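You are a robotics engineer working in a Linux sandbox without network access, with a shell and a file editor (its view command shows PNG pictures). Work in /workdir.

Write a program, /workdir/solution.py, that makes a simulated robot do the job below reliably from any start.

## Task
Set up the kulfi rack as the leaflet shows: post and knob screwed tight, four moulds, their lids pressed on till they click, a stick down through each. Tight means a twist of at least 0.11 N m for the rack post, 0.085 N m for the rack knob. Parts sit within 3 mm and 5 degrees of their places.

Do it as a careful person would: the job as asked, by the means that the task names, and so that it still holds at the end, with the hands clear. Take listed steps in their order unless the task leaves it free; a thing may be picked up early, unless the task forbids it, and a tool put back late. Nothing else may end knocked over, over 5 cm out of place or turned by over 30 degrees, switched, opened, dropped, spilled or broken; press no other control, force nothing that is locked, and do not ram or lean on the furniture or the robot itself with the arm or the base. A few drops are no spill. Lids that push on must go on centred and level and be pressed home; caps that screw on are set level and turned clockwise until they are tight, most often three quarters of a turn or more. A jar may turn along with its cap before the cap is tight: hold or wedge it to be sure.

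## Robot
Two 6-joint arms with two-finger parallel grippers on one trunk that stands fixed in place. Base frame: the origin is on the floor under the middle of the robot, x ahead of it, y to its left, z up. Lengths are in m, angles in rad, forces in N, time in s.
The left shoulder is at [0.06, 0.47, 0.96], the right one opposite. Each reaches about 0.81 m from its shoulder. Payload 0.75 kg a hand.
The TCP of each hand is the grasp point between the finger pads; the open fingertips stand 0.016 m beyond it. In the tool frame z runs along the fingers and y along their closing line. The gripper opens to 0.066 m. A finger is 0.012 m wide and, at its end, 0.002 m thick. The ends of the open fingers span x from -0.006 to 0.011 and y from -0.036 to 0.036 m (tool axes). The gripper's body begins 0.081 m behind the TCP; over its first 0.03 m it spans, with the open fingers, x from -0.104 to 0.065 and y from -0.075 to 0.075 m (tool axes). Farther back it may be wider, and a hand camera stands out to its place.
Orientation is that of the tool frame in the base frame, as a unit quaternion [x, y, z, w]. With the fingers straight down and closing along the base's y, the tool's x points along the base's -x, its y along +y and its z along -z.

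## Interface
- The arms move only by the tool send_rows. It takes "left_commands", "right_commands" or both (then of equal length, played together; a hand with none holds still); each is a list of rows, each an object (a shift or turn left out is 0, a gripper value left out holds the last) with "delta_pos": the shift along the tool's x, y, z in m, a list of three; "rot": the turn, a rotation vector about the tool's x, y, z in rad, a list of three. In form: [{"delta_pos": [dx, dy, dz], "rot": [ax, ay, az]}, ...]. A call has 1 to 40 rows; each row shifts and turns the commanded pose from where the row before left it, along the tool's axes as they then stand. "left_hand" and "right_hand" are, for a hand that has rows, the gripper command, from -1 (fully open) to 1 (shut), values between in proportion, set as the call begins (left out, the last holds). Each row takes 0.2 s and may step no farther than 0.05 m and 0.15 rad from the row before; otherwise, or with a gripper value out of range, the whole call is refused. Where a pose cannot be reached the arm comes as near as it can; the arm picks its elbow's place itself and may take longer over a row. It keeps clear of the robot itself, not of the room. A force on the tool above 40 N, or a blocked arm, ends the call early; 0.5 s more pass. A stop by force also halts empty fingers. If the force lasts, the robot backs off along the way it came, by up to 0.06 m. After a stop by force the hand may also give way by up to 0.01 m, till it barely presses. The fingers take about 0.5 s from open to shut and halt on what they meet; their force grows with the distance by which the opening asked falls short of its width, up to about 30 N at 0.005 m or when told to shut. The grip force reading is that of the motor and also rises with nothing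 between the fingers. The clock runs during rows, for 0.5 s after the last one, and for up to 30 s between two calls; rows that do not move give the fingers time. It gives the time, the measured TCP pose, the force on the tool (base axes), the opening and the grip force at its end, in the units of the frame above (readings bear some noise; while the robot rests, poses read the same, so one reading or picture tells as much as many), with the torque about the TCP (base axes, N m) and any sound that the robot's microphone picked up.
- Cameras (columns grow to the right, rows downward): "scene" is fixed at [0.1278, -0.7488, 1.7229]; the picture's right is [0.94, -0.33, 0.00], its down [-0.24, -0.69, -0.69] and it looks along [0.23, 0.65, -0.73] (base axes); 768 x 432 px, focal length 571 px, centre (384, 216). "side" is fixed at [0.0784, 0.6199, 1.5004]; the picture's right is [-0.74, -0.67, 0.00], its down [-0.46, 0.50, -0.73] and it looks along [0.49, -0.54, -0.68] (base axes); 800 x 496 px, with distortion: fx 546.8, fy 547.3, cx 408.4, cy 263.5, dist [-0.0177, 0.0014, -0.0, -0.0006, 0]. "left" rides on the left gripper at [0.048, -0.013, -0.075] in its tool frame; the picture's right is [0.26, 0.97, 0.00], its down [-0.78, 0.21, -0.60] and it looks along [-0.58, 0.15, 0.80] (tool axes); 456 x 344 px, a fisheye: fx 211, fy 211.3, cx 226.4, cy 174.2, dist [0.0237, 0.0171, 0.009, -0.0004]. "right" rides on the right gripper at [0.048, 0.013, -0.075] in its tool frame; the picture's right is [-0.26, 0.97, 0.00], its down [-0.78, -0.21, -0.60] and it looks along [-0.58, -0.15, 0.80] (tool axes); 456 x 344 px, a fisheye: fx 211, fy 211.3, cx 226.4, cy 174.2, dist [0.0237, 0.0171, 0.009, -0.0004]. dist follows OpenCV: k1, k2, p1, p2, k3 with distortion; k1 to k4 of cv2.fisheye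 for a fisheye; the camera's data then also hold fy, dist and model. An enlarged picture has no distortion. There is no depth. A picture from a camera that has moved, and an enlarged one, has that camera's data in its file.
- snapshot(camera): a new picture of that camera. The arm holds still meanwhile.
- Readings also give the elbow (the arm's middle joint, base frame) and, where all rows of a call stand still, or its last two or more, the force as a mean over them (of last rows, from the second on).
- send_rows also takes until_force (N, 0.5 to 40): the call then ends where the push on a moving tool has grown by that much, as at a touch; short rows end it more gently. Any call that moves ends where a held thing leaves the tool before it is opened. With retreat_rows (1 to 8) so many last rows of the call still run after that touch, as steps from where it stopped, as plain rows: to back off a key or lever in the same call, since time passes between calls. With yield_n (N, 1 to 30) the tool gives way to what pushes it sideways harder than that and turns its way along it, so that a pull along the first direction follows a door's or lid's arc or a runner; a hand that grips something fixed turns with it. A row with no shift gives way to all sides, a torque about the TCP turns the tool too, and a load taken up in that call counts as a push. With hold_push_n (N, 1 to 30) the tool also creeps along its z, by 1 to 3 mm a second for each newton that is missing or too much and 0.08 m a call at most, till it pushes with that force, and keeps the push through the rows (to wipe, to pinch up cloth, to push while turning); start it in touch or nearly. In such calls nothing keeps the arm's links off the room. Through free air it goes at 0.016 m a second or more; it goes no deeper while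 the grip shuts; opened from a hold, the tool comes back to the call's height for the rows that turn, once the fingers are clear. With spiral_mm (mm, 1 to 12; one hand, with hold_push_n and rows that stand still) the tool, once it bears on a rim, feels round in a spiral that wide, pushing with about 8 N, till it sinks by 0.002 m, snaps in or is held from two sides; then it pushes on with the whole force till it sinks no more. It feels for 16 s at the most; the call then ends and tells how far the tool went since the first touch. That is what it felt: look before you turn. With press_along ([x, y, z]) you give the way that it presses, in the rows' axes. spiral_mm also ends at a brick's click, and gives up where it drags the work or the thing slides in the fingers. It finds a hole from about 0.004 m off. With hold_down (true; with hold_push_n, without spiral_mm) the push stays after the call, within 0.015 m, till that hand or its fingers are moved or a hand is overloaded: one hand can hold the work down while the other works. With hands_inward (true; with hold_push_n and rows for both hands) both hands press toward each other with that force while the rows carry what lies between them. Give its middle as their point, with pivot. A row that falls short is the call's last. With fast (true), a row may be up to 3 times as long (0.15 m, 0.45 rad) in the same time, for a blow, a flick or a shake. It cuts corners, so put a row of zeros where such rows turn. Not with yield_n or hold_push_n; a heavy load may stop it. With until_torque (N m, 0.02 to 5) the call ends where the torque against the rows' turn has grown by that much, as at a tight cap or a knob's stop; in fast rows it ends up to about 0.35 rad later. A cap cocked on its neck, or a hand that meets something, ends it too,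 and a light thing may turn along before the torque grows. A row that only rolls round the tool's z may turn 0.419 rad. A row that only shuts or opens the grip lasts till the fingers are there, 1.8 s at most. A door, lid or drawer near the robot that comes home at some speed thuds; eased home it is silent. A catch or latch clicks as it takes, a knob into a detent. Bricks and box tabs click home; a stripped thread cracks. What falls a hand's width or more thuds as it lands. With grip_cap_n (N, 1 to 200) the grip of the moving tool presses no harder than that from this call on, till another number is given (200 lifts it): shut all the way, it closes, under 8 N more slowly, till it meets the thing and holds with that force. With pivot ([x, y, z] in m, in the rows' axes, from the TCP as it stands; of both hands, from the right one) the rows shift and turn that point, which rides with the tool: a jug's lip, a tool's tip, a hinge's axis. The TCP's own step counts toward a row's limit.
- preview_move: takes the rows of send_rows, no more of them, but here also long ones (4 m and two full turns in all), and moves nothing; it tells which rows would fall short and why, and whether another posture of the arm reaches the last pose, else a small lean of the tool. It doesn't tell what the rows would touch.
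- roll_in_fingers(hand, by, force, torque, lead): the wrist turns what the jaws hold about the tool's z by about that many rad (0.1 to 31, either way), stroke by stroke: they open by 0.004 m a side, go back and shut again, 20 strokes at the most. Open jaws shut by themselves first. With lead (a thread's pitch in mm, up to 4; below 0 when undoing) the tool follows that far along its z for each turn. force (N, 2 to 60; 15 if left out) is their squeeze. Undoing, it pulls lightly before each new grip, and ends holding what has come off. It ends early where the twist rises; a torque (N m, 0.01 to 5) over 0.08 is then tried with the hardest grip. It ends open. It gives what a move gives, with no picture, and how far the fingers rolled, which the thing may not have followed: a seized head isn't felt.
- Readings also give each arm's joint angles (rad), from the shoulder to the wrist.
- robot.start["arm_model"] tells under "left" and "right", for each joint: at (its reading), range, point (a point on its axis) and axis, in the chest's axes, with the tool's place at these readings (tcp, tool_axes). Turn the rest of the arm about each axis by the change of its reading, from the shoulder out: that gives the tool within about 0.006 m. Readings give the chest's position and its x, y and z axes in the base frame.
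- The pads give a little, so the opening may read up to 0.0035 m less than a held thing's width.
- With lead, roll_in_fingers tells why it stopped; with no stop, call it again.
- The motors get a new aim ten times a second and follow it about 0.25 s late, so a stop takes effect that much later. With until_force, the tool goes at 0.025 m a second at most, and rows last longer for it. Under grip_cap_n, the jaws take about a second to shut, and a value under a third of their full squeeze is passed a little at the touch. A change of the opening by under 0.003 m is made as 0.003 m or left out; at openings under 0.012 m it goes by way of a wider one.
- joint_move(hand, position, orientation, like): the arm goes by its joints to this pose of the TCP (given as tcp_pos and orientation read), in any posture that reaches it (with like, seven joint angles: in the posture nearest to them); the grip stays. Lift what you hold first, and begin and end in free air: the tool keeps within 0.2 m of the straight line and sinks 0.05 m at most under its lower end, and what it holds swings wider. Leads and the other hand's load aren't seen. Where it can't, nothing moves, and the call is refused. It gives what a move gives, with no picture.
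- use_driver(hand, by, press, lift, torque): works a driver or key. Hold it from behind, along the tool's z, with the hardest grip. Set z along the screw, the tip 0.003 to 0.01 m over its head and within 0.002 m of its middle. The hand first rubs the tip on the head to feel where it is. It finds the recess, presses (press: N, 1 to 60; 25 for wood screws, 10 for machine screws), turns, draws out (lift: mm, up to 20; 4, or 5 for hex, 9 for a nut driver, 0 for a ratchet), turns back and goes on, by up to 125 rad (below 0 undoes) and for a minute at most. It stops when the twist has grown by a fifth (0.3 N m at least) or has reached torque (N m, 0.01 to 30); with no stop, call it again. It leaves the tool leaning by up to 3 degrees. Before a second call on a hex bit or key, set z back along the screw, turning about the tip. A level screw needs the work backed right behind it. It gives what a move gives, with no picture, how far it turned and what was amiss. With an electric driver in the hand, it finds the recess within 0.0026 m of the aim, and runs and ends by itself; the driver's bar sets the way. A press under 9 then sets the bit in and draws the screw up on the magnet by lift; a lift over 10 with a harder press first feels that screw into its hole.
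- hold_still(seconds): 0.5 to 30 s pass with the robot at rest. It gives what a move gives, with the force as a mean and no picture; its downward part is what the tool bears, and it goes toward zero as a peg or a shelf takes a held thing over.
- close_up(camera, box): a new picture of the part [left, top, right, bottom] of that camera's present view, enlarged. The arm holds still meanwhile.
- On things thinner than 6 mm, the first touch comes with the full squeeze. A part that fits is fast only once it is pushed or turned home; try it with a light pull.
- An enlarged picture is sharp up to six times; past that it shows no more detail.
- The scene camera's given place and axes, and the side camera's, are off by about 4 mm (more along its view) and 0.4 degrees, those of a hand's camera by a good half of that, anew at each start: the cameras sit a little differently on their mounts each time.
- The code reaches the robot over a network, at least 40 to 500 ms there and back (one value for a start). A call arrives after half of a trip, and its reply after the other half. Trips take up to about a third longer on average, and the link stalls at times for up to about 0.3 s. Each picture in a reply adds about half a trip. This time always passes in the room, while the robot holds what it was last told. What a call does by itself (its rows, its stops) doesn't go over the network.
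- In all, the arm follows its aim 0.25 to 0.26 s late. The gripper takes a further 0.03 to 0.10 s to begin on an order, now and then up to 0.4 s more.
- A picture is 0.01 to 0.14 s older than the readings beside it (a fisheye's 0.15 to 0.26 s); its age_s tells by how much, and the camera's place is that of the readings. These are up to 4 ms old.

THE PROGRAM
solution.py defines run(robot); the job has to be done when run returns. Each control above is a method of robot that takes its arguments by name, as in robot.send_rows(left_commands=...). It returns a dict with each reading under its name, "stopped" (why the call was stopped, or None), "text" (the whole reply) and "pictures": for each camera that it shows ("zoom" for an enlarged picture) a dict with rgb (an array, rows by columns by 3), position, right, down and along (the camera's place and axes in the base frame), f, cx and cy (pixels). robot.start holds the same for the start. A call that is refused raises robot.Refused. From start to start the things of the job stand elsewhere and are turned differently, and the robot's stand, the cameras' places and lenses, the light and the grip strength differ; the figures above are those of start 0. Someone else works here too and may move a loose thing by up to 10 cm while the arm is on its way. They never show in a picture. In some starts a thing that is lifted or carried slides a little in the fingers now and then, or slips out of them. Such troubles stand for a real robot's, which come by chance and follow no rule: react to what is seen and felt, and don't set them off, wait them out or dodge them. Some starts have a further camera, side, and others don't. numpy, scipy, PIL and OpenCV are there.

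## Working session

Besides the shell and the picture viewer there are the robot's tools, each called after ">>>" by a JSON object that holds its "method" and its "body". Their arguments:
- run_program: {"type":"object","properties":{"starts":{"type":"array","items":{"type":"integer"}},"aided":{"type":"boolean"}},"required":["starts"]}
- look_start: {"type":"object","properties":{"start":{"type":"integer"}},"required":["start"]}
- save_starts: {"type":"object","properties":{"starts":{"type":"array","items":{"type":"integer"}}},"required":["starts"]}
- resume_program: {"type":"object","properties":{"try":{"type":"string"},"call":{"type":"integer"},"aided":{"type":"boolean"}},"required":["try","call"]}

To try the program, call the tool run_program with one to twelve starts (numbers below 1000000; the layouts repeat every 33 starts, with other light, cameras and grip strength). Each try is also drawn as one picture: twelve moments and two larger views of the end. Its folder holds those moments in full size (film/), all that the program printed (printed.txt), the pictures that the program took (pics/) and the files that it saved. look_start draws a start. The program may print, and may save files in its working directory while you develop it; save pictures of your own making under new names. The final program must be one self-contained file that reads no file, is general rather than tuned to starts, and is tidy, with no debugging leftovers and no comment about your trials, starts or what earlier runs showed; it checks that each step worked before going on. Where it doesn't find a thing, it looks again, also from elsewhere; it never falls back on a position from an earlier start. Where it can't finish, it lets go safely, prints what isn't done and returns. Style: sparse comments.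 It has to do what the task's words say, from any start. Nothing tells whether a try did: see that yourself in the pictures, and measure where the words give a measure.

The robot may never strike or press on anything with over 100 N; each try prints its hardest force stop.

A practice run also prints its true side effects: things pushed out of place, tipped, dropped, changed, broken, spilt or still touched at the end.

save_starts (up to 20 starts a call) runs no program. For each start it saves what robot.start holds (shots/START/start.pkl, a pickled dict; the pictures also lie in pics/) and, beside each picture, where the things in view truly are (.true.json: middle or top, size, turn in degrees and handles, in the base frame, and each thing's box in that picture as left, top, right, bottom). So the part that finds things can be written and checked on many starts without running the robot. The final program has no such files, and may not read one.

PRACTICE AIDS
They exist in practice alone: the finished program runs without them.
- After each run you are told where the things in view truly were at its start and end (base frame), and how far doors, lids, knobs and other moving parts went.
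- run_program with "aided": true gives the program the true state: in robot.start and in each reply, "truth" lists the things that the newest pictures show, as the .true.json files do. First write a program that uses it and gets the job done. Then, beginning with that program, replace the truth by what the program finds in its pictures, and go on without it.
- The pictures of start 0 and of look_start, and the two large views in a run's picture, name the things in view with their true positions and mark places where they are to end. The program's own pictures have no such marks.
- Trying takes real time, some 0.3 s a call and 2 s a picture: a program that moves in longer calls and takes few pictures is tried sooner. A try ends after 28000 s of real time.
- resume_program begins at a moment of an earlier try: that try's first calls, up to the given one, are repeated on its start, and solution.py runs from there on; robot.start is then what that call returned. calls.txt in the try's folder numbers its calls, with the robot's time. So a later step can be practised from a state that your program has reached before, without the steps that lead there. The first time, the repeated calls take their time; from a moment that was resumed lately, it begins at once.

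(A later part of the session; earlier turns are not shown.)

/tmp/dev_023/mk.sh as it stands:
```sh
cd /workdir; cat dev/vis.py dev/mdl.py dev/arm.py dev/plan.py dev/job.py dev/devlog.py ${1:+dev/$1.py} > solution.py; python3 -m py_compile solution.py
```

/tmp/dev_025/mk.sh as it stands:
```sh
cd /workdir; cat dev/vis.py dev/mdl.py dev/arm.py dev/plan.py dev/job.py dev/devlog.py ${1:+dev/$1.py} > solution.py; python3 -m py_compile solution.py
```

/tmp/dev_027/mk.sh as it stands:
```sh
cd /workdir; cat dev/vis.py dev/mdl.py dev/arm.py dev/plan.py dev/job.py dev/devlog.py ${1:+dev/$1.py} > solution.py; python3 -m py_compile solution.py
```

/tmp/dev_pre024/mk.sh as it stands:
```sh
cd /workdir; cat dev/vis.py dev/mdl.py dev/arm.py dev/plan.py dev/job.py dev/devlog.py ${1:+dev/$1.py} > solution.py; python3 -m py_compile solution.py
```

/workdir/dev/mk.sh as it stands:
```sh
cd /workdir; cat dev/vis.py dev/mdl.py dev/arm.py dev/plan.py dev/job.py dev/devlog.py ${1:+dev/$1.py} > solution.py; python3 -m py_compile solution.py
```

```bash
cd /workdir; grep -E 'RELEASE|^## [a-z]+ [0-9]|left at|## post|## knob' /tmp/mock/9/log.txt | cut -c1-90 | tr '\n' ';' | cut -c1-2600
```

```text
   RELEASE lid False 0.282;   RELEASE lid False 0.0119;## post t 114 cpu 18;   RELEASE post True 0.0256;left at <[-0.1 3.7 2.5] z[-0.003 0.059 0.998]> 0.672;## knob t 240 cpu 30;   RELEASE knob True 0.0442;left at <[0.1 0.1 -0.5] z[-0.004 -0.001 1.0]> 0.894;## mould 1 t 388 cpu 40;   RELEASE mould True 20.9;left at <[-0.9 0.6 -0.4] z[-0.01 0.011 1.0]> 0.513;## mould 2 t 436 cpu 47;## spin 90 [-1.001 0.015 0];   RELEASE mould True 30.7;left at <[-0.1 0.0 -0.3] z[0.003 -0.002 1.0]> 0.592;## mould 3 t 506 cpu 56;## spin 90 [-1.37 0 0];   RELEASE mould True 29.9;left at <[-0.0 -0.1 0.1] z[-0.001 0.0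 1.0]> 0.605;## mould 4 t 575 cpu 65;## spin 265 [-1.11 0.04 0];   RELEASE mould True 29.2;left at <[-0.3 0.1 0.1] z[0.002 0.001 1.0]> 0.629;## lid 1 t 660 cpu 74;   RELEASE lid False 2.69;left at <[0.2 0.3 -4.6] z[-0.013 0.006 1.0]> 0.102;## lid 2 t 724 cpu 83;   RELEASE lid True 7.94;left at <[0.2 0.0 -0.0] z[-0.004 -0.005 1.0]> 0.795;## lid 3 t 786 cpu 92;   RELEASE lid True 2.76;left at <[-0.5 -0.3 0.3] z[-0.01 -0.015 1.0]> 0.643;## lid 4 t 839 cpu 101;   RELEASE stick False 21.9;   RELEASE lid True 3.48;left at <[-0.2 -0.0 0.0] z[-0.007 -0.003 1.0]> 0.753;## stick 1 t 935 cpu 112;   RELEASE stick True -0.0298;left at <[0.2 0.1 -0.3] z[-0.002 0.001 1.0]> 0.801;## stick 2 t 989 cpu 120;   RELEASE stick True 5.77;left at <[-0.3 -0.1 0.3] z[-0.011 -0.022 1.0]> 0.724;## stick 3 t 1059 cpu 128;   RELEASE stick True 0.192;left at <[0.1 -0.3 0.4] z[-0.009 -0.014 1.0]> 0.563;## stick 4 t 1119 cpu 135;   RELEASE stick True 0.0467;left at <[-0.4 -0.3 2.7] z[-0.013 -0.037 0.999]> 0.806;
```

```bash
cd /workdir; sh dev/mk.sh slips; rm -rf /tmp/dev_029; cp -r dev /tmp/dev_029
```

```text
(no output)
```

>>> {"method": "run_program", "body": {"starts": [1023,1025,1026,1027,1030,1032,1033,1035,1036,1038,1043,1046], "aided": true}}

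```text
start 1023: the program ran to its end; ended at 1131 s after 508 calls; force stops 0; side effects: none; picture: runs/029_start1023/film.png
truly, at the start (base frame, m): kulfi mould middle [0.486, 0.13, 0.775], turned -90.0 degrees; bamboo stick middle [0.579, -0.2, 0.809], turned -90.0 degrees; kulfi mould middle [0.486, 0.205, 0.775], turned -90.0 degrees; bamboo stick middle [0.579, -0.235, 0.809], turned -90.0 degrees; kulfi mould middle [0.486, 0.28, 0.775], turned -90.0 degrees; bamboo stick middle [0.579, -0.27, 0.809], turned -90.0 degrees; kulfi mould middle [0.486, 0.355, 0.775], turned -90.0 degrees; bamboo stick middle [0.579, -0.305, 0.809], turned -90.0 degrees; rack post middle [0.354, 0.18, 0.796], turned -90.0 degrees; rack knob middle [0.32, 0.293, 0.757], turned 126.0 degrees; mould lid middle [0.36, -0.067, 0.753], turned -95.0 degrees; mould lid middle [0.525, -0.241, 0.753], turned 152.0 degrees; mould lid middle [0.57, -0.376, 0.753], turned -75.0 degrees; mould lid middle [0.656, -0.266, 0.751], turned -172.0 degrees; kulfi rack middle [0.519, -0.02, 0.794], turned -90.0 degrees; green parts board middle [0.469, -0.02, 0.756], turned -90.0 degrees
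truly, at the end (base frame, m): kulfi mould middle [0.465, -0.037, 0.76], turned 17.0 degrees; bamboo stick middle [0.579, -0.2, 0.809], turned -90.0 degrees; kulfi mould middle [0.413, 0.007, 0.804], turned -128.0 degrees; bamboo stick middle [0.579, -0.235, 0.809], turned -90.0 degrees; kulfi mould middle [0.313, -0.028, 0.804], turned -117.0 degrees; bamboo stick middle [0.579, -0.27, 0.809], turned -90.0 degrees; kulfi mould middle [0.668, 0.363, 0.755], turned -82.0 degrees; bamboo stick middle [0.579, -0.305, 0.809], turned -90.0 degrees; rack post middle [0.363, -0.011, 0.893], turned 94.0 degrees; rack knob middle [0.363, -0.011, 0.953], turned 53.0 degrees; mould lid middle [0.365, -0.289, 0.753], turned -125.0 degrees; mould lid middle [0.525, -0.241, 0.753], turned 152.0 degrees; mould lid middle [0.57, -0.376, 0.753], turned -75.0 degrees; mould lid middle [0.657, -0.266, 0.751], turned -172.0 degrees
post: tight at 0.44 N m
knob: tight at 0.37 N m
mould 1: the mould has left the fingers
mould 2: the mould has left the fingers
mould 3: the lid has left the fingers
mould 3: the mould has left the fingers
mould 3: no way to take a mould
mould 3: a mould is not to be found
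mould 3: a mould is not to be found
mould 3: a mould is not to be found
mould 3: a mould is not to be found
mould 3: a mould is not to be found
mould 3: a mould is not to be found
mould 3: a mould is not to be found
Not done: mould 3, mould 4, lid 1, lid 2, lid 3, lid 4, stick 1, stick 2, stick 3, stick 4

start 1025: the program ran to its end; ended at 1554 s after 728 calls; force stops 0; side effects: none; picture: runs/029_start1025/film.png
truly, at the start (base frame, m): kulfi mould middle [0.486, 0.13, 0.775], turned -90.0 degrees; bamboo stick middle [0.579, -0.2, 0.809], turned -90.0 degrees; kulfi mould middle [0.486, 0.205, 0.775], turned -90.0 degrees; bamboo stick middle [0.579, -0.235, 0.809], turned -90.0 degrees; kulfi mould middle [0.486, 0.28, 0.775], turned -90.0 degrees; bamboo stick middle [0.579, -0.27, 0.809], turned -90.0 degrees; kulfi mould middle [0.486, 0.355, 0.775], turned -90.0 degrees; bamboo stick middle [0.579, -0.305, 0.809], turned -90.0 degrees; rack post middle [0.354, 0.18, 0.796], turned -90.0 degrees; rack knob middle [0.314, 0.331, 0.757], turned 60.0 degrees; mould lid middle [0.395, -0.002, 0.753], turned -40.0 degrees; mould lid middle [0.637, -0.25, 0.753], turned 41.0 degrees; mould lid middle [0.513, -0.354, 0.753], turned -77.0 degrees; mould lid middle [0.339, -0.299, 0.753], turned 59.0 degrees; kulfi rack middle [0.519, -0.02, 0.794], turned -90.0 degrees; green parts board middle [0.469, -0.02, 0.756], turned -90.0 degrees
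truly, at the end (base frame, m): kulfi mould middle [0.421, -0.161, 0.804], turned -166.0 degrees; bamboo stick middle [0.341, -0.234, 0.828], turned -123.0 degrees; kulfi mould middle [0.344, -0.159, 0.804], turned 40.0 degrees; bamboo stick middle [0.344, -0.159, 0.827], turned -152.0 degrees; kulfi mould middle [0.341, -0.233, 0.804], turned -78.0 degrees; bamboo stick middle [0.417, -0.237, 0.827], turned 14.0 degrees; kulfi mould middle [0.417, -0.236, 0.804], turned 65.0 degrees; bamboo stick middle [0.42, -0.161, 0.827], turned -17.0 degrees; rack post middle [0.381, -0.197, 0.893], turned -61.0 degrees; rack knob middle [0.381, -0.197, 0.953], turned 15.0 degrees; mould lid middle [0.421, -0.161, 0.853], turned 27.0 degrees; mould lid middle [0.341, -0.233, 0.853], turned 55.0 degrees; mould lid middle [0.417, -0.236, 0.853], turned -47.0 degrees; mould lid middle [0.344, -0.159, 0.853], turned -86.0 degrees; kulfi rack middle [0.381, -0.197, 0.794], turned -1.0 degrees
post: tight at 0.32 N m
knob: tight at 0.41 N m
mould 3: the mould has left the fingers
mould 3: the mould has left the fingers
mould 3: the mould is not where it was
lid 4: the lid has left the fingers
The kulfi rack is set up.

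start 1026: the program ran to its end; ended at 1286 s after 621 calls; force stops 0; side effects: ku mould3 on the floor; picture: runs/029_start1026/film.png
truly, at the start (base frame, m): kulfi mould middle [0.436, 0.13, 0.775], turned -90.0 degrees; bamboo stick middle [0.529, -0.2, 0.809], turned -90.0 degrees; kulfi mould middle [0.436, 0.205, 0.775], turned -90.0 degrees; bamboo stick middle [0.529, -0.235, 0.809], turned -90.0 degrees; kulfi mould middle [0.436, 0.28, 0.775], turned -90.0 degrees; bamboo stick middle [0.529, -0.27, 0.809], turned -90.0 degrees; kulfi mould middle [0.436, 0.355, 0.775], turned -90.0 degrees; bamboo stick middle [0.529, -0.305, 0.809], turned -90.0 degrees; rack post middle [0.304, 0.18, 0.796], turned -90.0 degrees; rack knob middle [0.27, 0.277, 0.757], turned 28.0 degrees; mould lid middle [0.442, -0.226, 0.753], turned -99.0 degrees; mould lid middle [0.424, -0.384, 0.753], turned 153.0 degrees; mould lid middle [0.612, -0.172, 0.749], turned 100.0 degrees; mould lid middle [0.321, -0.071, 0.753], turned -9.0 degrees; kulfi rack middle [0.469, -0.02, 0.794], turned -90.0 degrees; green parts board middle [0.419, -0.02, 0.756], turned -90.0 degrees
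truly, at the end (base frame, m): kulfi mould middle [0.463, -0.062, 0.804], turned 163.0 degrees; bamboo stick middle [0.529, -0.2, 0.809], turned -90.0 degrees; kulfi mould middle [0.408, -0.114, 0.804], turned -137.0 degrees; bamboo stick middle [0.529, -0.235, 0.809], turned -90.0 degrees; kulfi mould middle [0.515, -0.117, 0.804], turned 161.0 degrees; bamboo stick middle [0.529, -0.27, 0.809], turned -90.0 degrees; kulfi mould middle [0.586, 0.854, 0.018], turned -62.0 degrees; bamboo stick middle [0.529, -0.305, 0.809], turned -90.0 degrees; rack post middle [0.462, -0.116, 0.893], turned -106.0 degrees; rack knob middle [0.462, -0.116, 0.953], turned 41.0 degrees; mould lid middle [0.399, -0.249, 0.753], turned -142.0 degrees; mould lid middle [0.424, -0.384, 0.753], turned 153.0 degrees; mould lid middle [0.613, -0.172, 0.749], turned 101.0 degrees; mould lid middle [0.279, -0.228, 0.753], turned 38.0 degrees; kulfi rack middle [0.462, -0.116, 0.794], turned -137.0 degrees
post: tight at 0.33 N m
knob: tight at 0.35 N m
mould 1: the mould has left the fingers
mould 1: the mould has left the fingers
mould 1: a mould is not to be found
mould 1: a mould is not to be found
mould 1: a mould is not to be found
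mould 1: a mould is not to be found
mould 4: no way to take a mould
mould 4: a mould is not to be found
mould 4: a mould is not to be found
mould 4: a mould is not to be found
mould 4: a mould is not to be found
mould 4: a mould is not to be found
mould 4: a mould is not to be found
mould 4: a mould is not to be found
mould 4: a mould is not to be found
mould 4: a mould is not to be found
Not done: mould 4, lid 1, lid 2, lid 3, lid 4, stick 1, stick 2, stick 3, stick 4

start 1027: the program ran to its end; ended at 1285 s after 648 calls; force stops 0; side effects: none; picture: runs/029_start1027/film.png
truly, at the start (base frame, m): kulfi mould middle [0.436, 0.08, 0.775], turned -90.0 degrees; bamboo stick middle [0.529, -0.25, 0.809], turned -90.0 degrees; kulfi mould middle [0.436, 0.155, 0.775], turned -90.0 degrees; bamboo stick middle [0.529, -0.285, 0.809], turned -90.0 degrees; kulfi mould middle [0.436, 0.23, 0.775], turned -90.0 degrees; bamboo stick middle [0.529, -0.32, 0.809], turned -90.0 degrees; kulfi mould middle [0.436, 0.305, 0.775], turned -90.0 degrees; bamboo stick middle [0.529, -0.355, 0.809], turned -90.0 degrees; rack post middle [0.304, 0.13, 0.796], turned -90.0 degrees; rack knob middle [0.246, 0.277, 0.757], turned 102.0 degrees; mould lid middle [0.622, -0.305, 0.747], turned 66.0 degrees; mould lid middle [0.469, -0.423, 0.753], turned -4.0 degrees; mould lid middle [0.377, -0.297, 0.753], turned 151.0 degrees; mould lid middle [0.298, -0.16, 0.753], turned -42.0 degrees; kulfi rack middle [0.469, -0.07, 0.794], turned -90.0 degrees; green parts board middle [0.419, -0.07, 0.756], turned -90.0 degrees
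truly, at the end (base frame, m): kulfi mould middle [0.334, -0.072, 0.804], turned -78.0 degrees; bamboo stick middle [0.384, -0.167, 0.827], turned -19.0 degrees; kulfi mould middle [0.312, -0.144, 0.804], turned 46.0 degrees; bamboo stick middle [0.335, -0.072, 0.828], turned 163.0 degrees; kulfi mould middle [0.385, -0.167, 0.804], turned 10.0 degrees; bamboo stick middle [0.312, -0.143, 0.827], turned -56.0 degrees; kulfi mould middle [0.407, -0.095, 0.804], turned 117.0 degrees; bamboo stick middle [0.407, -0.094, 0.828], turned -33.0 degrees; rack post middle [0.359, -0.119, 0.893], turned 73.0 degrees; rack knob middle [0.359, -0.119, 0.953], turned -20.0 degrees; mould lid middle [0.312, -0.144, 0.853], turned 67.0 degrees; mould lid middle [0.334, -0.072, 0.853], turned -84.0 degrees; mould lid middle [0.407, -0.095, 0.853], turned -149.0 degrees; mould lid middle [0.385, -0.167, 0.853], turned -59.0 degrees; kulfi rack middle [0.359, -0.119, 0.794], turned 73.0 degrees
post: tight at 0.27 N m
knob: tight at 0.56 N m
mould 2: the mould has left the fingers
mould 3: the mould has left the fingers
The kulfi rack is set up.

start 1030: the program ran to its end; ended at 1270 s after 660 calls; force stops 0; side effects: none; picture: runs/029_start1030/film.png
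truly, at the start (base frame, m): kulfi mould middle [0.486, 0.03, 0.775], turned -90.0 degrees; bamboo stick middle [0.579, -0.3, 0.809], turned -90.0 degrees; kulfi mould middle [0.486, 0.105, 0.775], turned -90.0 degrees; bamboo stick middle [0.579, -0.335, 0.809], turned -90.0 degrees; kulfi mould middle [0.486, 0.18, 0.775], turned -90.0 degrees; bamboo stick middle [0.579, -0.37, 0.809], turned -90.0 degrees; kulfi mould middle [0.486, 0.255, 0.775], turned -90.0 degrees; bamboo stick middle [0.579, -0.405, 0.809], turned -90.0 degrees; rack post middle [0.354, 0.08, 0.796], turned -90.0 degrees; rack knob middle [0.364, 0.243, 0.757], turned 70.0 degrees; mould lid middle [0.364, -0.181, 0.753], turned -26.0 degrees; mould lid middle [0.385, -0.056, 0.753], turned 132.0 degrees; mould lid middle [0.644, -0.343, 0.753], turned 88.0 degrees; mould lid middle [0.668, -0.219, 0.748], turned -1.0 degrees; kulfi rack middle [0.519, -0.12, 0.794], turned -90.0 degrees; green parts board middle [0.469, -0.12, 0.756], turned -90.0 degrees
truly, at the end (base frame, m): kulfi mould middle [0.336, -0.045, 0.804], turned -173.0 degrees; bamboo stick middle [0.579, -0.3, 0.809], turned -90.0 degrees; kulfi mould middle [0.409, -0.065, 0.804], turned 149.0 degrees; bamboo stick middle [0.37, 0.076, 0.806], turned -148.0 degrees; kulfi mould middle [0.313, -0.116, 0.804], turned -44.0 degrees; bamboo stick middle [0.579, -0.37, 0.809], turned -90.0 degrees; kulfi mould middle [0.385, -0.138, 0.804], turned 28.0 degrees; bamboo stick middle [0.579, -0.405, 0.809], turned -90.0 degrees; rack post middle [0.361, -0.092, 0.893], turned 58.0 degrees; rack knob middle [0.361, -0.092, 0.953], turned 53.0 degrees; mould lid middle [0.409, -0.065, 0.853], turned 179.0 degrees; mould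 lid middle [0.336, -0.045, 0.853], turned 53.0 degrees; mould lid middle [0.363, -0.212, 0.753], turned -36.0 degrees; mould lid middle [0.385, -0.138, 0.853], turned 152.0 degrees; kulfi rack middle [0.361, -0.092, 0.794], turned -17.0 degrees
post: tight at 0.31 N m
knob: tight at 0.37 N m
mould 1: the mould has left the fingers
mould 4: the mould has left the fingers
lid 4: the lid has left the fingers
lid 4: the lid has turned in the fingers
lid 4: the fingers missed the lid
lid 4: the fingers missed the lid
lid 4: the fingers missed the lid
lid 4: the fingers missed the lid
lid 4: the fingers missed the lid
lid 4: the fingers missed the lid
lid 4: the fingers missed the lid
lid 4: the fingers missed the lid
Not done: lid 4, stick 1, stick 2, stick 3, stick 4

start 1032: the program ran to its end; ended at 194 s after 115 calls; force stops 0; side effects: none; picture: runs/029_start1032/film.png
truly, at the start (base frame, m): kulfi mould middle [0.536, -0.02, 0.775], turned -90.0 degrees; bamboo stick middle [0.629, -0.35, 0.809], turned -90.0 degrees; kulfi mould middle [0.536, 0.055, 0.775], turned -90.0 degrees; bamboo stick middle [0.629, -0.385, 0.809], turned -90.0 degrees; kulfi mould middle [0.536, 0.13, 0.775], turned -90.0 degrees; bamboo stick middle [0.629, -0.42, 0.809], turned -90.0 degrees; kulfi mould middle [0.536, 0.205, 0.775], turned -90.0 degrees; bamboo stick middle [0.629, -0.455, 0.809], turned -90.0 degrees; rack post middle [0.404, 0.03, 0.796], turned -90.0 degrees; rack knob middle [0.373, 0.112, 0.757], turned 137.0 degrees; mould lid middle [0.598, -0.552, 0.753], turned -33.0 degrees; mould lid middle [0.397, -0.229, 0.753], turned -131.0 degrees; mould lid middle [0.393, -0.04, 0.753], turned 140.0 degrees; mould lid middle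 [0.71, -0.453, 0.749], turned 80.0 degrees; dish brush middle [-0.05, -0.848, 0.93], turned 180.0 degrees
truly, at the end (base frame, m): kulfi mould middle [0.536, -0.02, 0.775], turned -90.0 degrees; bamboo stick middle [0.629, -0.35, 0.809], turned -90.0 degrees; kulfi mould middle [0.536, 0.055, 0.775], turned -90.0 degrees; bamboo stick middle [0.629, -0.385, 0.809], turned -90.0 degrees; kulfi mould middle [0.536, 0.13, 0.775], turned -90.0 degrees; bamboo stick middle [0.629, -0.42, 0.809], turned -90.0 degrees; kulfi mould middle [0.536, 0.205, 0.775], turned -90.0 degrees; bamboo stick middle [0.629, -0.455, 0.809], turned -90.0 degrees; rack post middle [0.466, 0.028, 0.765], turned -57.0 degrees; rack knob middle [0.373, 0.112, 0.757], turned 137.0 degrees; mould lid middle [0.598, -0.552, 0.753], turned -33.0 degrees; mould lid middle [0.401, -0.302, 0.753], turned -104.0 degrees; mould lid middle [0.461, -0.381, 0.753], turned 162.0 degrees; mould lid middle [0.71, -0.453, 0.749], turned 80.0 degrees; kulfi rack middle [0.417, -0.147, 0.794], turned -91.0 degrees; green parts board middle [0.519, -0.17, 0.756], turned -90.0 degrees
bringing the rack within reach: a lid has moved
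post: the post did not go in
post: min() iterable argument is empty
post: min() iterable argument is empty
post: min() iterable argument is empty
post: min() iterable argument is empty
post: min() iterable argument is empty
post: min() iterable argument is empty
post: min() iterable argument is empty
post: min() iterable argument is empty
post: min() iterable argument is empty
clearing the hands: the right arm did not arrive
Not done: post, knob, mould 1, mould 2, mould 3, mould 4, lid 1, lid 2, lid 3, lid 4, stick 1, stick 2, stick 3, stick 4

start 1033: the program ran to its end; ended at 1907 s after 854 calls; force stops 0; side effects: none; picture: runs/029_start1033/film.png
truly, at the start (base frame, m): kulfi mould middle [0.436, 0.08, 0.775], turned -90.0 degrees; bamboo stick middle [0.529, -0.25, 0.809], turned -90.0 degrees; kulfi mould middle [0.436, 0.155, 0.775], turned -90.0 degrees; bamboo stick middle [0.529, -0.285, 0.809], turned -90.0 degrees; kulfi mould middle [0.436, 0.23, 0.775], turned -90.0 degrees; bamboo stick middle [0.529, -0.32, 0.809], turned -90.0 degrees; kulfi mould middle [0.436, 0.305, 0.775], turned -90.0 degrees; bamboo stick middle [0.529, -0.355, 0.809], turned -90.0 degrees; rack post middle [0.304, 0.13, 0.796], turned -90.0 degrees; rack knob middle [0.59, 0.069, 0.757], turned 56.0 degrees; mould lid middle [0.608, -0.299, 0.75], turned 103.0 degrees; mould lid middle [0.27, -0.16, 0.753], turned -138.0 degrees; mould lid middle [0.258, -0.346, 0.753], turned -16.0 degrees; mould lid middle [0.585, -0.208, 0.753], turned -75.0 degrees; kulfi rack middle [0.469, -0.07, 0.794], turned -90.0 degrees; green parts board middle [0.419, -0.07, 0.756], turned -90.0 degrees
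truly, at the end (base frame, m): kulfi mould middle [0.334, -0.055, 0.804], turned -169.0 degrees; bamboo stick middle [0.407, -0.076, 0.828], turned 43.0 degrees; kulfi mould middle [0.407, -0.077, 0.804], turned 87.0 degrees; bamboo stick middle [0.334, -0.054, 0.827], turned 143.0 degrees; kulfi mould middle [0.312, -0.127, 0.804], turned -5.0 degrees; bamboo stick middle [0.383, -0.15, 0.827], turned -46.0 degrees; kulfi mould middle [0.383, -0.149, 0.804], turned -2.0 degrees; bamboo stick middle [0.311, -0.126, 0.828], turned -114.0 degrees; rack post middle [0.359, -0.103, 0.893], turned -17.0 degrees; rack knob middle [0.359, -0.103, 0.953], turned 130.0 degrees; mould lid middle [0.312, -0.127, 0.853], turned 101.0 degrees; mould lid middle [0.334, -0.055, 0.853], turned 117.0 degrees; mould lid middle [0.383, -0.149, 0.853], turned -4.0 degrees; mould lid middle [0.407, -0.077, 0.853], turned 105.0 degrees; kulfi rack middle [0.359, -0.103, 0.794], turned -17.0 degrees
post: tight at 0.23 N m
knob: tight at 0.41 N m
mould 1: the mould has left the fingers
mould 1: a mould is not to be found
mould 1: a mould is not to be found
mould 1: a mould is not to be found
mould 1: a mould is not to be found
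mould 2: the mould has left the fingers
lid 3: the lid has left the fingers
The kulfi rack is set up.

start 1035: the program ran to its end; ended at 1532 s after 748 calls; force stops 0; side effects: none; picture: runs/029_start1035/film.png
truly, at the start (base frame, m): kulfi mould middle [0.436, 0.03, 0.775], turned -90.0 degrees; bamboo stick middle [0.529, -0.3, 0.809], turned -90.0 degrees; kulfi mould middle [0.436, 0.105, 0.775], turned -90.0 degrees; bamboo stick middle [0.529, -0.335, 0.809], turned -90.0 degrees; kulfi mould middle [0.436, 0.18, 0.775], turned -90.0 degrees; bamboo stick middle [0.529, -0.37, 0.809], turned -90.0 degrees; kulfi mould middle [0.436, 0.255, 0.775], turned -90.0 degrees; bamboo stick middle [0.529, -0.405, 0.809], turned -90.0 degrees; rack post middle [0.304, 0.08, 0.796], turned -90.0 degrees; rack knob middle [0.28, 0.262, 0.757], turned 83.0 degrees; mould lid middle [0.43, -0.46, 0.753], turned 113.0 degrees; mould lid middle [0.394, -0.365, 0.753], turned 91.0 degrees; mould lid middle [0.593, -0.113, 0.753], turned 70.0 degrees; mould lid middle [0.581, -0.324, 0.753], turned 62.0 degrees; kulfi rack middle [0.469, -0.12, 0.794], turned -90.0 degrees; green parts board middle [0.419, -0.12, 0.756], turned -90.0 degrees
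truly, at the end (base frame, m): kulfi mould middle [0.391, -0.211, 0.804], turned 2.0 degrees; bamboo stick middle [0.331, -0.12, 0.827], turned 133.0 degrees; kulfi mould middle [0.405, -0.138, 0.804], turned 150.0 degrees; bamboo stick middle [0.39, -0.211, 0.827], turned 37.0 degrees; kulfi mould middle [0.315, -0.197, 0.804], turned -77.0 degrees; bamboo stick middle [0.406, -0.137, 0.828], turned -48.0 degrees; kulfi mould middle [0.331, -0.12, 0.804], turned 3.0 degrees; bamboo stick middle [0.315, -0.197, 0.827], turned -60.0 degrees; rack post middle [0.361, -0.167, 0.893], turned -57.0 degrees; rack knob middle [0.361, -0.167, 0.953], turned 149.0 degrees; mould lid middle [0.331, -0.12, 0.853], turned 50.0 degrees; mould lid middle [0.405, -0.138, 0.853], turned -62.0 degrees; mould lid middle [0.391, -0.211, 0.853], turned 104.0 degrees; mould lid middle [0.315, -0.197, 0.853], turned -87.0 degrees; kulfi rack middle [0.361, -0.167, 0.794], turned -102.0 degrees; green parts board middle [0.419, -0.12, 0.756], turned -90.0 degrees
post: tight at 0.33 N m
knob: tight at 0.44 N m
mould 1: the mould has left the fingers
mould 3: the mould did not go in
mould 3: the mould has left the fingers
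mould 4: the mould is not where it was
lid 2: the lid has left the fingers
The kulfi rack is set up.

start 1036: the program ran to its end; ended at 898 s after 419 calls; force stops 0; side effects: none; picture: runs/029_start1036/film.png
truly, at the start (base frame, m): kulfi mould middle [0.486, 0.03, 0.775], turned -90.0 degrees; bamboo stick middle [0.579, -0.3, 0.809], turned -90.0 degrees; kulfi mould middle [0.486, 0.105, 0.775], turned -90.0 degrees; bamboo stick middle [0.579, -0.335, 0.809], turned -90.0 degrees; kulfi mould middle [0.486, 0.18, 0.775], turned -90.0 degrees; bamboo stick middle [0.579, -0.37, 0.809], turned -90.0 degrees; kulfi mould middle [0.486, 0.255, 0.775], turned -90.0 degrees; bamboo stick middle [0.579, -0.405, 0.809], turned -90.0 degrees; rack post middle [0.354, 0.08, 0.796], turned -90.0 degrees; rack knob middle [0.328, 0.216, 0.757], turned 125.0 degrees; mould lid middle [0.37, -0.176, 0.753], turned -117.0 degrees; mould lid middle [0.488, -0.266, 0.753], turned 118.0 degrees; mould lid middle [0.665, -0.205, 0.748], turned 110.0 degrees; mould lid middle [0.402, -0.413, 0.753], turned -81.0 degrees; kulfi rack middle [0.519, -0.12, 0.794], turned -90.0 degrees; green parts board middle [0.469, -0.12, 0.756], turned -90.0 degrees
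truly, at the end (base frame, m): kulfi mould middle [0.486, 0.03, 0.775], turned -90.0 degrees; bamboo stick middle [0.579, -0.3, 0.809], turned -90.0 degrees; kulfi mould middle [0.365, -0.04, 0.804], turned -164.0 degrees; bamboo stick middle [0.579, -0.335, 0.809], turned -90.0 degrees; kulfi mould middle [0.335, -0.114, 0.853], turned -136.0 degrees; bamboo stick middle [0.579, -0.37, 0.809], turned -90.0 degrees; kulfi mould middle [0.42, -0.093, 0.804], turned -165.0 degrees; bamboo stick middle [0.579, -0.405, 0.809], turned -90.0 degrees; rack post middle [0.367, -0.095, 0.893], turned -119.0 degrees; rack knob middle [0.367, -0.095, 0.953], turned 7.0 degrees; mould lid middle [0.37, -0.29, 0.753], turned 173.0 degrees; mould lid middle [0.488, -0.266, 0.753], turned 118.0 degrees; mould lid middle [0.666, -0.205, 0.748], turned 110.0 degrees; mould lid middle [0.402, -0.413, 0.753], turned -81.0 degrees; kulfi rack middle [0.367, -0.095, 0.794], turned -134.0 degrees
post: tight at 0.42 N m
knob: tight at 0.54 N m
mould 2: the mould has left the fingers
mould 3: the lid has left the fingers
mould 3: the mould is not where it was
mould 3: a mould is not to be found
mould 3: a mould is not to be found
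mould 3: a mould is not to be found
mould 3: a mould is not to be found
mould 3: a mould is not to be found
mould 3: a mould is not to be found
mould 3: a mould is not to be found
mould 3: a mould is not to be found
Not done: mould 3, mould 4, lid 1, lid 2, lid 3, lid 4, stick 1, stick 2, stick 3, stick 4

start 1038: the program ran to its end; ended at 1316 s after 626 calls; force stops 0; side effects: none; picture: runs/029_start1038/film.png
truly, at the start (base frame, m): kulfi mould middle [0.386, 0.08, 0.775], turned -90.0 degrees; bamboo stick middle [0.479, -0.25, 0.809], turned -90.0 degrees; kulfi mould middle [0.386, 0.155, 0.775], turned -90.0 degrees; bamboo stick middle [0.479, -0.285, 0.809], turned -90.0 degrees; kulfi mould middle [0.386, 0.23, 0.775], turned -90.0 degrees; bamboo stick middle [0.479, -0.32, 0.809], turned -90.0 degrees; kulfi mould middle [0.386, 0.305, 0.775], turned -90.0 degrees; bamboo stick middle [0.479, -0.355, 0.809], turned -90.0 degrees; rack post middle [0.254, 0.13, 0.796], turned -90.0 degrees; rack knob middle [0.532, 0.046, 0.757], turned -58.0 degrees; mould lid middle [0.293, -0.028, 0.753], turned 59.0 degrees; mould lid middle [0.249, -0.134, 0.753], turned -86.0 degrees; mould lid middle [0.505, -0.403, 0.753], turned -158.0 degrees; mould lid middle [0.408, -0.344, 0.753], turned -66.0 degrees; kulfi rack middle [0.419, -0.07, 0.794], turned -90.0 degrees; green parts board middle [0.369, -0.07, 0.756], turned -90.0 degrees
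truly, at the end (base frame, m): kulfi mould middle [0.379, -0.046, 0.804], turned -163.0 degrees; bamboo stick middle [0.479, -0.25, 0.809], turned -90.0 degrees; kulfi mould middle [0.306, -0.058, 0.828], turned -126.0 degrees; bamboo stick middle [0.479, -0.285, 0.809], turned -90.0 degrees; kulfi mould middle [0.306, -0.057, 0.804], turned -139.0 degrees; bamboo stick middle [0.479, -0.32, 0.809], turned -90.0 degrees; kulfi mould middle [0.393, -0.119, 0.804], turned 141.0 degrees; bamboo stick middle [0.479, -0.355, 0.809], turned -90.0 degrees; rack post middle [0.349, -0.089, 0.893], turned -172.0 degrees; rack knob middle [0.349, -0.089, 0.953], turned -93.0 degrees; mould lid middle [0.274, -0.241, 0.753], turned 158.0 degrees; mould lid middle [0.315, -0.34, 0.753], turned 137.0 degrees; mould lid middle [0.505, -0.403, 0.753], turned -158.0 degrees; mould lid middle [0.408, -0.344, 0.753], turned -66.0 degrees; kulfi rack middle [0.349, -0.089, 0.794], turned -171.0 degrees
bringing the rack within reach: the lid has left the fingers
post: tight at 0.35 N m
knob: tight at 0.41 N m
mould 2: the mould has left the fingers
mould 4: the mould is not where it was
mould 4: no way to take a mould
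mould 4: a mould is not to be found
mould 4: a mould is not to be found
mould 4: the mould is not where it was
mould 4: no way to take a mould
mould 4: the mould is not where it was
mould 4: the mould is not where it was
mould 4: a mould is not to be found
mould 4: a mould is not to be found
Not done: mould 4, lid 1, lid 2, lid 3, lid 4, stick 1, stick 2, stick 3, stick 4

start 1043: the program ran to its end; ended at 1409 s after 721 calls; force stops 0; side effects: none; picture: runs/029_start1043/film.png
truly, at the start (base frame, m): kulfi mould middle [0.386, 0.13, 0.775], turned -90.0 degrees; bamboo stick middle [0.479, -0.2, 0.809], turned -90.0 degrees; kulfi mould middle [0.386, 0.205, 0.775], turned -90.0 degrees; bamboo stick middle [0.479, -0.235, 0.809], turned -90.0 degrees; kulfi mould middle [0.386, 0.28, 0.775], turned -90.0 degrees; bamboo stick middle [0.479, -0.27, 0.809], turned -90.0 degrees; kulfi mould middle [0.386, 0.355, 0.775], turned -90.0 degrees; bamboo stick middle [0.479, -0.305, 0.809], turned -90.0 degrees; rack post middle [0.254, 0.18, 0.796], turned -90.0 degrees; rack knob middle [0.481, 0.329, 0.757], turned 51.0 degrees; mould lid middle [0.408, -0.388, 0.753], turned 42.0 degrees; mould lid middle [0.555, -0.277, 0.751], turned 92.0 degrees; mould lid middle [0.337, -0.229, 0.753], turned 78.0 degrees; mould lid middle [0.244, -0.019, 0.753], turned 109.0 degrees; kulfi rack middle [0.419, -0.02, 0.794], turned -90.0 degrees; green parts board middle [0.369, -0.02, 0.756], turned -90.0 degrees
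truly, at the end (base frame, m): kulfi mould middle [0.346, -0.032, 0.804], turned -3.0 degrees; bamboo stick middle [0.42, -0.051, 0.827], turned -54.0 degrees; kulfi mould middle [0.401, -0.123, 0.804], turned 122.0 degrees; bamboo stick middle [0.4, -0.123, 0.827], turned -51.0 degrees; kulfi mould middle [0.326, -0.105, 0.804], turned 5.0 degrees; bamboo stick middle [0.325, -0.105, 0.827], turned 56.0 degrees; kulfi mould middle [0.419, -0.051, 0.804], turned 93.0 degrees; bamboo stick middle [0.347, -0.031, 0.827], turned -143.0 degrees; rack post middle [0.373, -0.077, 0.893], turned 30.0 degrees; rack knob middle [0.373, -0.077, 0.953], turned -158.0 degrees; mould lid middle [0.346, -0.032, 0.853], turned -41.0 degrees; mould lid middle [0.326, -0.105, 0.853], turned 98.0 degrees; mould lid middle [0.401, -0.123, 0.853], turned 61.0 degrees; mould lid middle [0.419, -0.051, 0.853], turned 108.0 degrees; stock pot lid middle [0.704, -0.55, 0.944], turned -78.0 degrees; kulfi rack middle [0.373, -0.077, 0.794], turned -15.0 degrees
post: tight at 0.30 N m
knob: tight at 0.38 N m
mould 1: the mould has left the fingers
mould 4: the mould has left the fingers
lid 2: the lid did not go in
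lid 2: the lid did not go in
stick 3: the stick did not go in
stick 4: the stick did not go in
The kulfi rack is set up.

start 1046: the program ran to its end; ended at 1333 s after 759 calls; force stops 0; side effects: none; picture: runs/029_start1046/film.png
truly, at the start (base frame, m): kulfi mould middle [0.486, 0.03, 0.775], turned -90.0 degrees; bamboo stick middle [0.579, -0.3, 0.809], turned -90.0 degrees; kulfi mould middle [0.486, 0.105, 0.775], turned -90.0 degrees; bamboo stick middle [0.579, -0.335, 0.809], turned -90.0 degrees; kulfi mould middle [0.486, 0.18, 0.775], turned -90.0 degrees; bamboo stick middle [0.579, -0.37, 0.809], turned -90.0 degrees; kulfi mould middle [0.486, 0.255, 0.775], turned -90.0 degrees; bamboo stick middle [0.579, -0.405, 0.809], turned -90.0 degrees; rack post middle [0.354, 0.08, 0.796], turned -90.0 degrees; rack knob middle [0.602, 0.156, 0.757], turned -165.0 degrees; mould lid middle [0.57, -0.479, 0.753], turned 162.0 degrees; mould lid middle [0.656, -0.353, 0.751], turned -129.0 degrees; mould lid middle [0.359, -0.038, 0.753], turned 95.0 degrees; mould lid middle [0.659, -0.139, 0.75], turned 113.0 degrees; kulfi rack middle [0.519, -0.12, 0.794], turned -90.0 degrees; green parts board middle [0.469, -0.12, 0.756], turned -90.0 degrees
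truly, at the end (base frame, m): kulfi mould middle [0.339, -0.088, 0.804], turned -6.0 degrees; bamboo stick middle [0.411, -0.111, 0.828], turned 74.0 degrees; kulfi mould middle [0.387, -0.184, 0.804], turned 72.0 degrees; bamboo stick middle [0.313, -0.159, 0.827], turned 126.0 degrees; kulfi mould middle [0.41, -0.111, 0.804], turned 108.0 degrees; bamboo stick middle [0.388, -0.184, 0.827], turned 11.0 degrees; kulfi mould middle [0.314, -0.159, 0.804], turned 28.0 degrees; bamboo stick middle [0.339, -0.087, 0.827], turned 177.0 degrees; rack post middle [0.362, -0.136, 0.893], turned 117.0 degrees; rack knob middle [0.362, -0.136, 0.953], turned -63.0 degrees; mould lid middle [0.339, -0.088, 0.853], turned -51.0 degrees; mould lid middle [0.314, -0.159, 0.853], turned -61.0 degrees; mould lid middle [0.41, -0.111, 0.853], turned -137.0 degrees; mould lid middle [0.387, -0.184, 0.853], turned -129.0 degrees; kulfi rack middle [0.362, -0.136, 0.794], turned 72.0 degrees
post: tight at 0.23 N m
knob: tight at 0.49 N m
mould 4: the mould has left the fingers
mould 4: the mould has left the fingers
lid 2: the lid has left the fingers
lid 2: the fingers missed the lid
lid 4: the right arm did not arrive
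The kulfi rack is set up.
```

```bash
cd /workdir; sed -n '/^## post/,$p' runs/029_start1032/log.txt | grep -v '^ \. ' | cut -c1-150 | sed -E 's/ z\[-?0.0 -?0.0 1.0\]//g' | head -48
```

```text
## post t 112 cpu 14
plan Post right 0.201 ((1.4 l) (0.2 r))
  go miss [-1 0 -5 -4 9 -3] q [0.86 0.92 0.96 0.43 0.9 -0.92]
pic 26 r  [-0.4 -0.9 1.4] [0.1 0.1 0.2] 567 0.66 (post <[404.7 30.9 742.7] z[0.001 -0.001 1.0]> 77 0.66)
pic 27 r  [0 0 0] [0.1 0 0] 542 0.68 (post <[404.8 30.5 742.8] z[0.001 -0.001 1.0]> 107 0.65)
at grasp [0.16 -0.48 -0.48 -0.79 -5.47 2.75]
pic 28 r  [-0.1 -0.3 0.5] [0 0.1 0] 579 0.66 (post <[404.1 30.2 795.5] z[0.011 -0.017 1.0]> 121 0.64)
  go miss [-1 0 -2 -1 5 -6] q [0.57 0.46 1.42 0.48 1.03 -1.19]
pic 29 r  [-1.8 -0.6 1.2] [0.1 -0.2 -0.1] 604 0.7 (post <[418.1 -146.9 882.7] z[-0.01 -0.007 1.0]> 115 0.63)
watch left True False
  go miss [1 0 0 -8 1 -1] q [-0.79 0.81 1.11 -0.92 0.75 1.33]
pic 30 l  [2.1 -2.8 -3.3] [0.5 0.6 0.1] 673 0.74
pic 31 l zoom [-0.3 0.1 -0.3] [0 0 0] 571 0.75
pic 32 r  [0 0.4 0] [0 -0.1 0] 351 0.73 (post <[419.4 -147.4 864.9] z[-0.011 -0.005 1.0]> 112 0.64)
pic 33 l zoom [0.2 0 -0.1] [0 0 0] 335 0.75 (post <[419.0 -146.5 863.9] z[-0.011 -0.006 1.0]> 59 0.68)
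over [2.5 -0.2 17.7] [-0.011 -0.006 1]
pic 34 r  [-0.1 0.2 -0.1] [0 -0.1 0] 364 0.71 (post <[419.3 -147.2 857.3] z[-0.013 -0.004 1.0]> 115 0.61)
pic 35 l zoom [0 -0.1 0] [0 0 0] 343 0.75 (post <[419.0 -146.5 856.8] z[-0.014 -0.005 1.0]> 74 0.67)
over [2.5 -0.2 10.6] [-0.014 -0.005 1]
pic 36 r  [-0.2 0.3 -0.1] [0 0 0] 352 0.72 (post <[418.3 -147.7 853.2] z[-0.009 -0.0 1.0]> 111 0.6)
pic 37 l zoom [0 -0.2 0] [0 0 0] 349 0.75 (post <[418.0 -147.1 852.7] z[-0.009 -0.001 1.0]> 82 0.68)
over [1.6 -0.72 6.49] [-0.009 -0.001 1]
pic 38 r  [-0.3 -0.2 0] [0 0 0] 364 0.72 (post <[418.0 -147.5 851.1] z[-0.007 -0.001 1.0]> 112 0.61)
pic 39 l zoom [-0.1 -0.2 -0.1] [0 0 0] 353 0.74 (post <[417.6 -147.0 850.7] z[-0.007 -0.001 1.0]> 86 0.67)
over [1.17 -0.63 4.49] [-0.007 -0.001 1]
pic 40 r  [0.2 0.2 0.1] [0 0 0] 366 0.71 (post <[418.2 -147.4 848.3] z[-0.006 0.001 1.0]> 115 0.6)
pic 41 l zoom [0 0.4 0] [0 0 0] 347 0.76 (post <[417.9 -146.7 847.7] z[-0.005 0.0 1.0]> 92 0.68)
over [1.44 -0.35 1.57] [-0.005 0 1]
over [-0.78 -0.28 1.98] [-0.003 -0.001 1]
pic 42 r  [-0.4 -0.3 0.1] [0 0 0] 366 0.72 (post <[420.4 -146.5 848.1] z[-0.014 0.015 1.0]> 115 0.61)
pic 43 l zoom [-0.1 -0.7 -0.1] [0 0 0] 349 0.76 (post <[420.0 -146.0 847.4] z[-0.012 0.015 1.0]> 91 0.66)
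enter [3.58 0.37 1.21] [-0.012 0.015 1]
pic 44 r  [0.2 0.1 0] [0 0 0] 359 0.72 (post <[421.5 -145.8 848.2] z[-0.017 0.039 0.999]> 112 0.61)
pic 45 l zoom [0.3 0.3 -0.1] [0 0 0] 349 0.75 (post <[421.3 -145.1 847.6] z[-0.015 0.039 0.999]> 90 0.64)
enter [4.81 1.19 1.48] [-0.015 0.039 0.999]
TROUBLE the post did not go in
TROUBLE min() iterable argument is empty Traceback (most recent call last):
  File "solution.py", line 1966, in attempt
    step()
    ~~~~^^
  File "solution.py", line 1848, in screw
    self.set_on(type(part))
    ~~~~~~~~~~~^^^^^^^^^^^^
  File "solution.py", line 1834, in set_on
    arm, hole = self.fetch(kind)
                ~~~~~~~~~~^^^^^^
  File "solution.py", line 1757, in fetch
    self.uncover(self.unused(kind), 3 if kind is Lid else 10)
```

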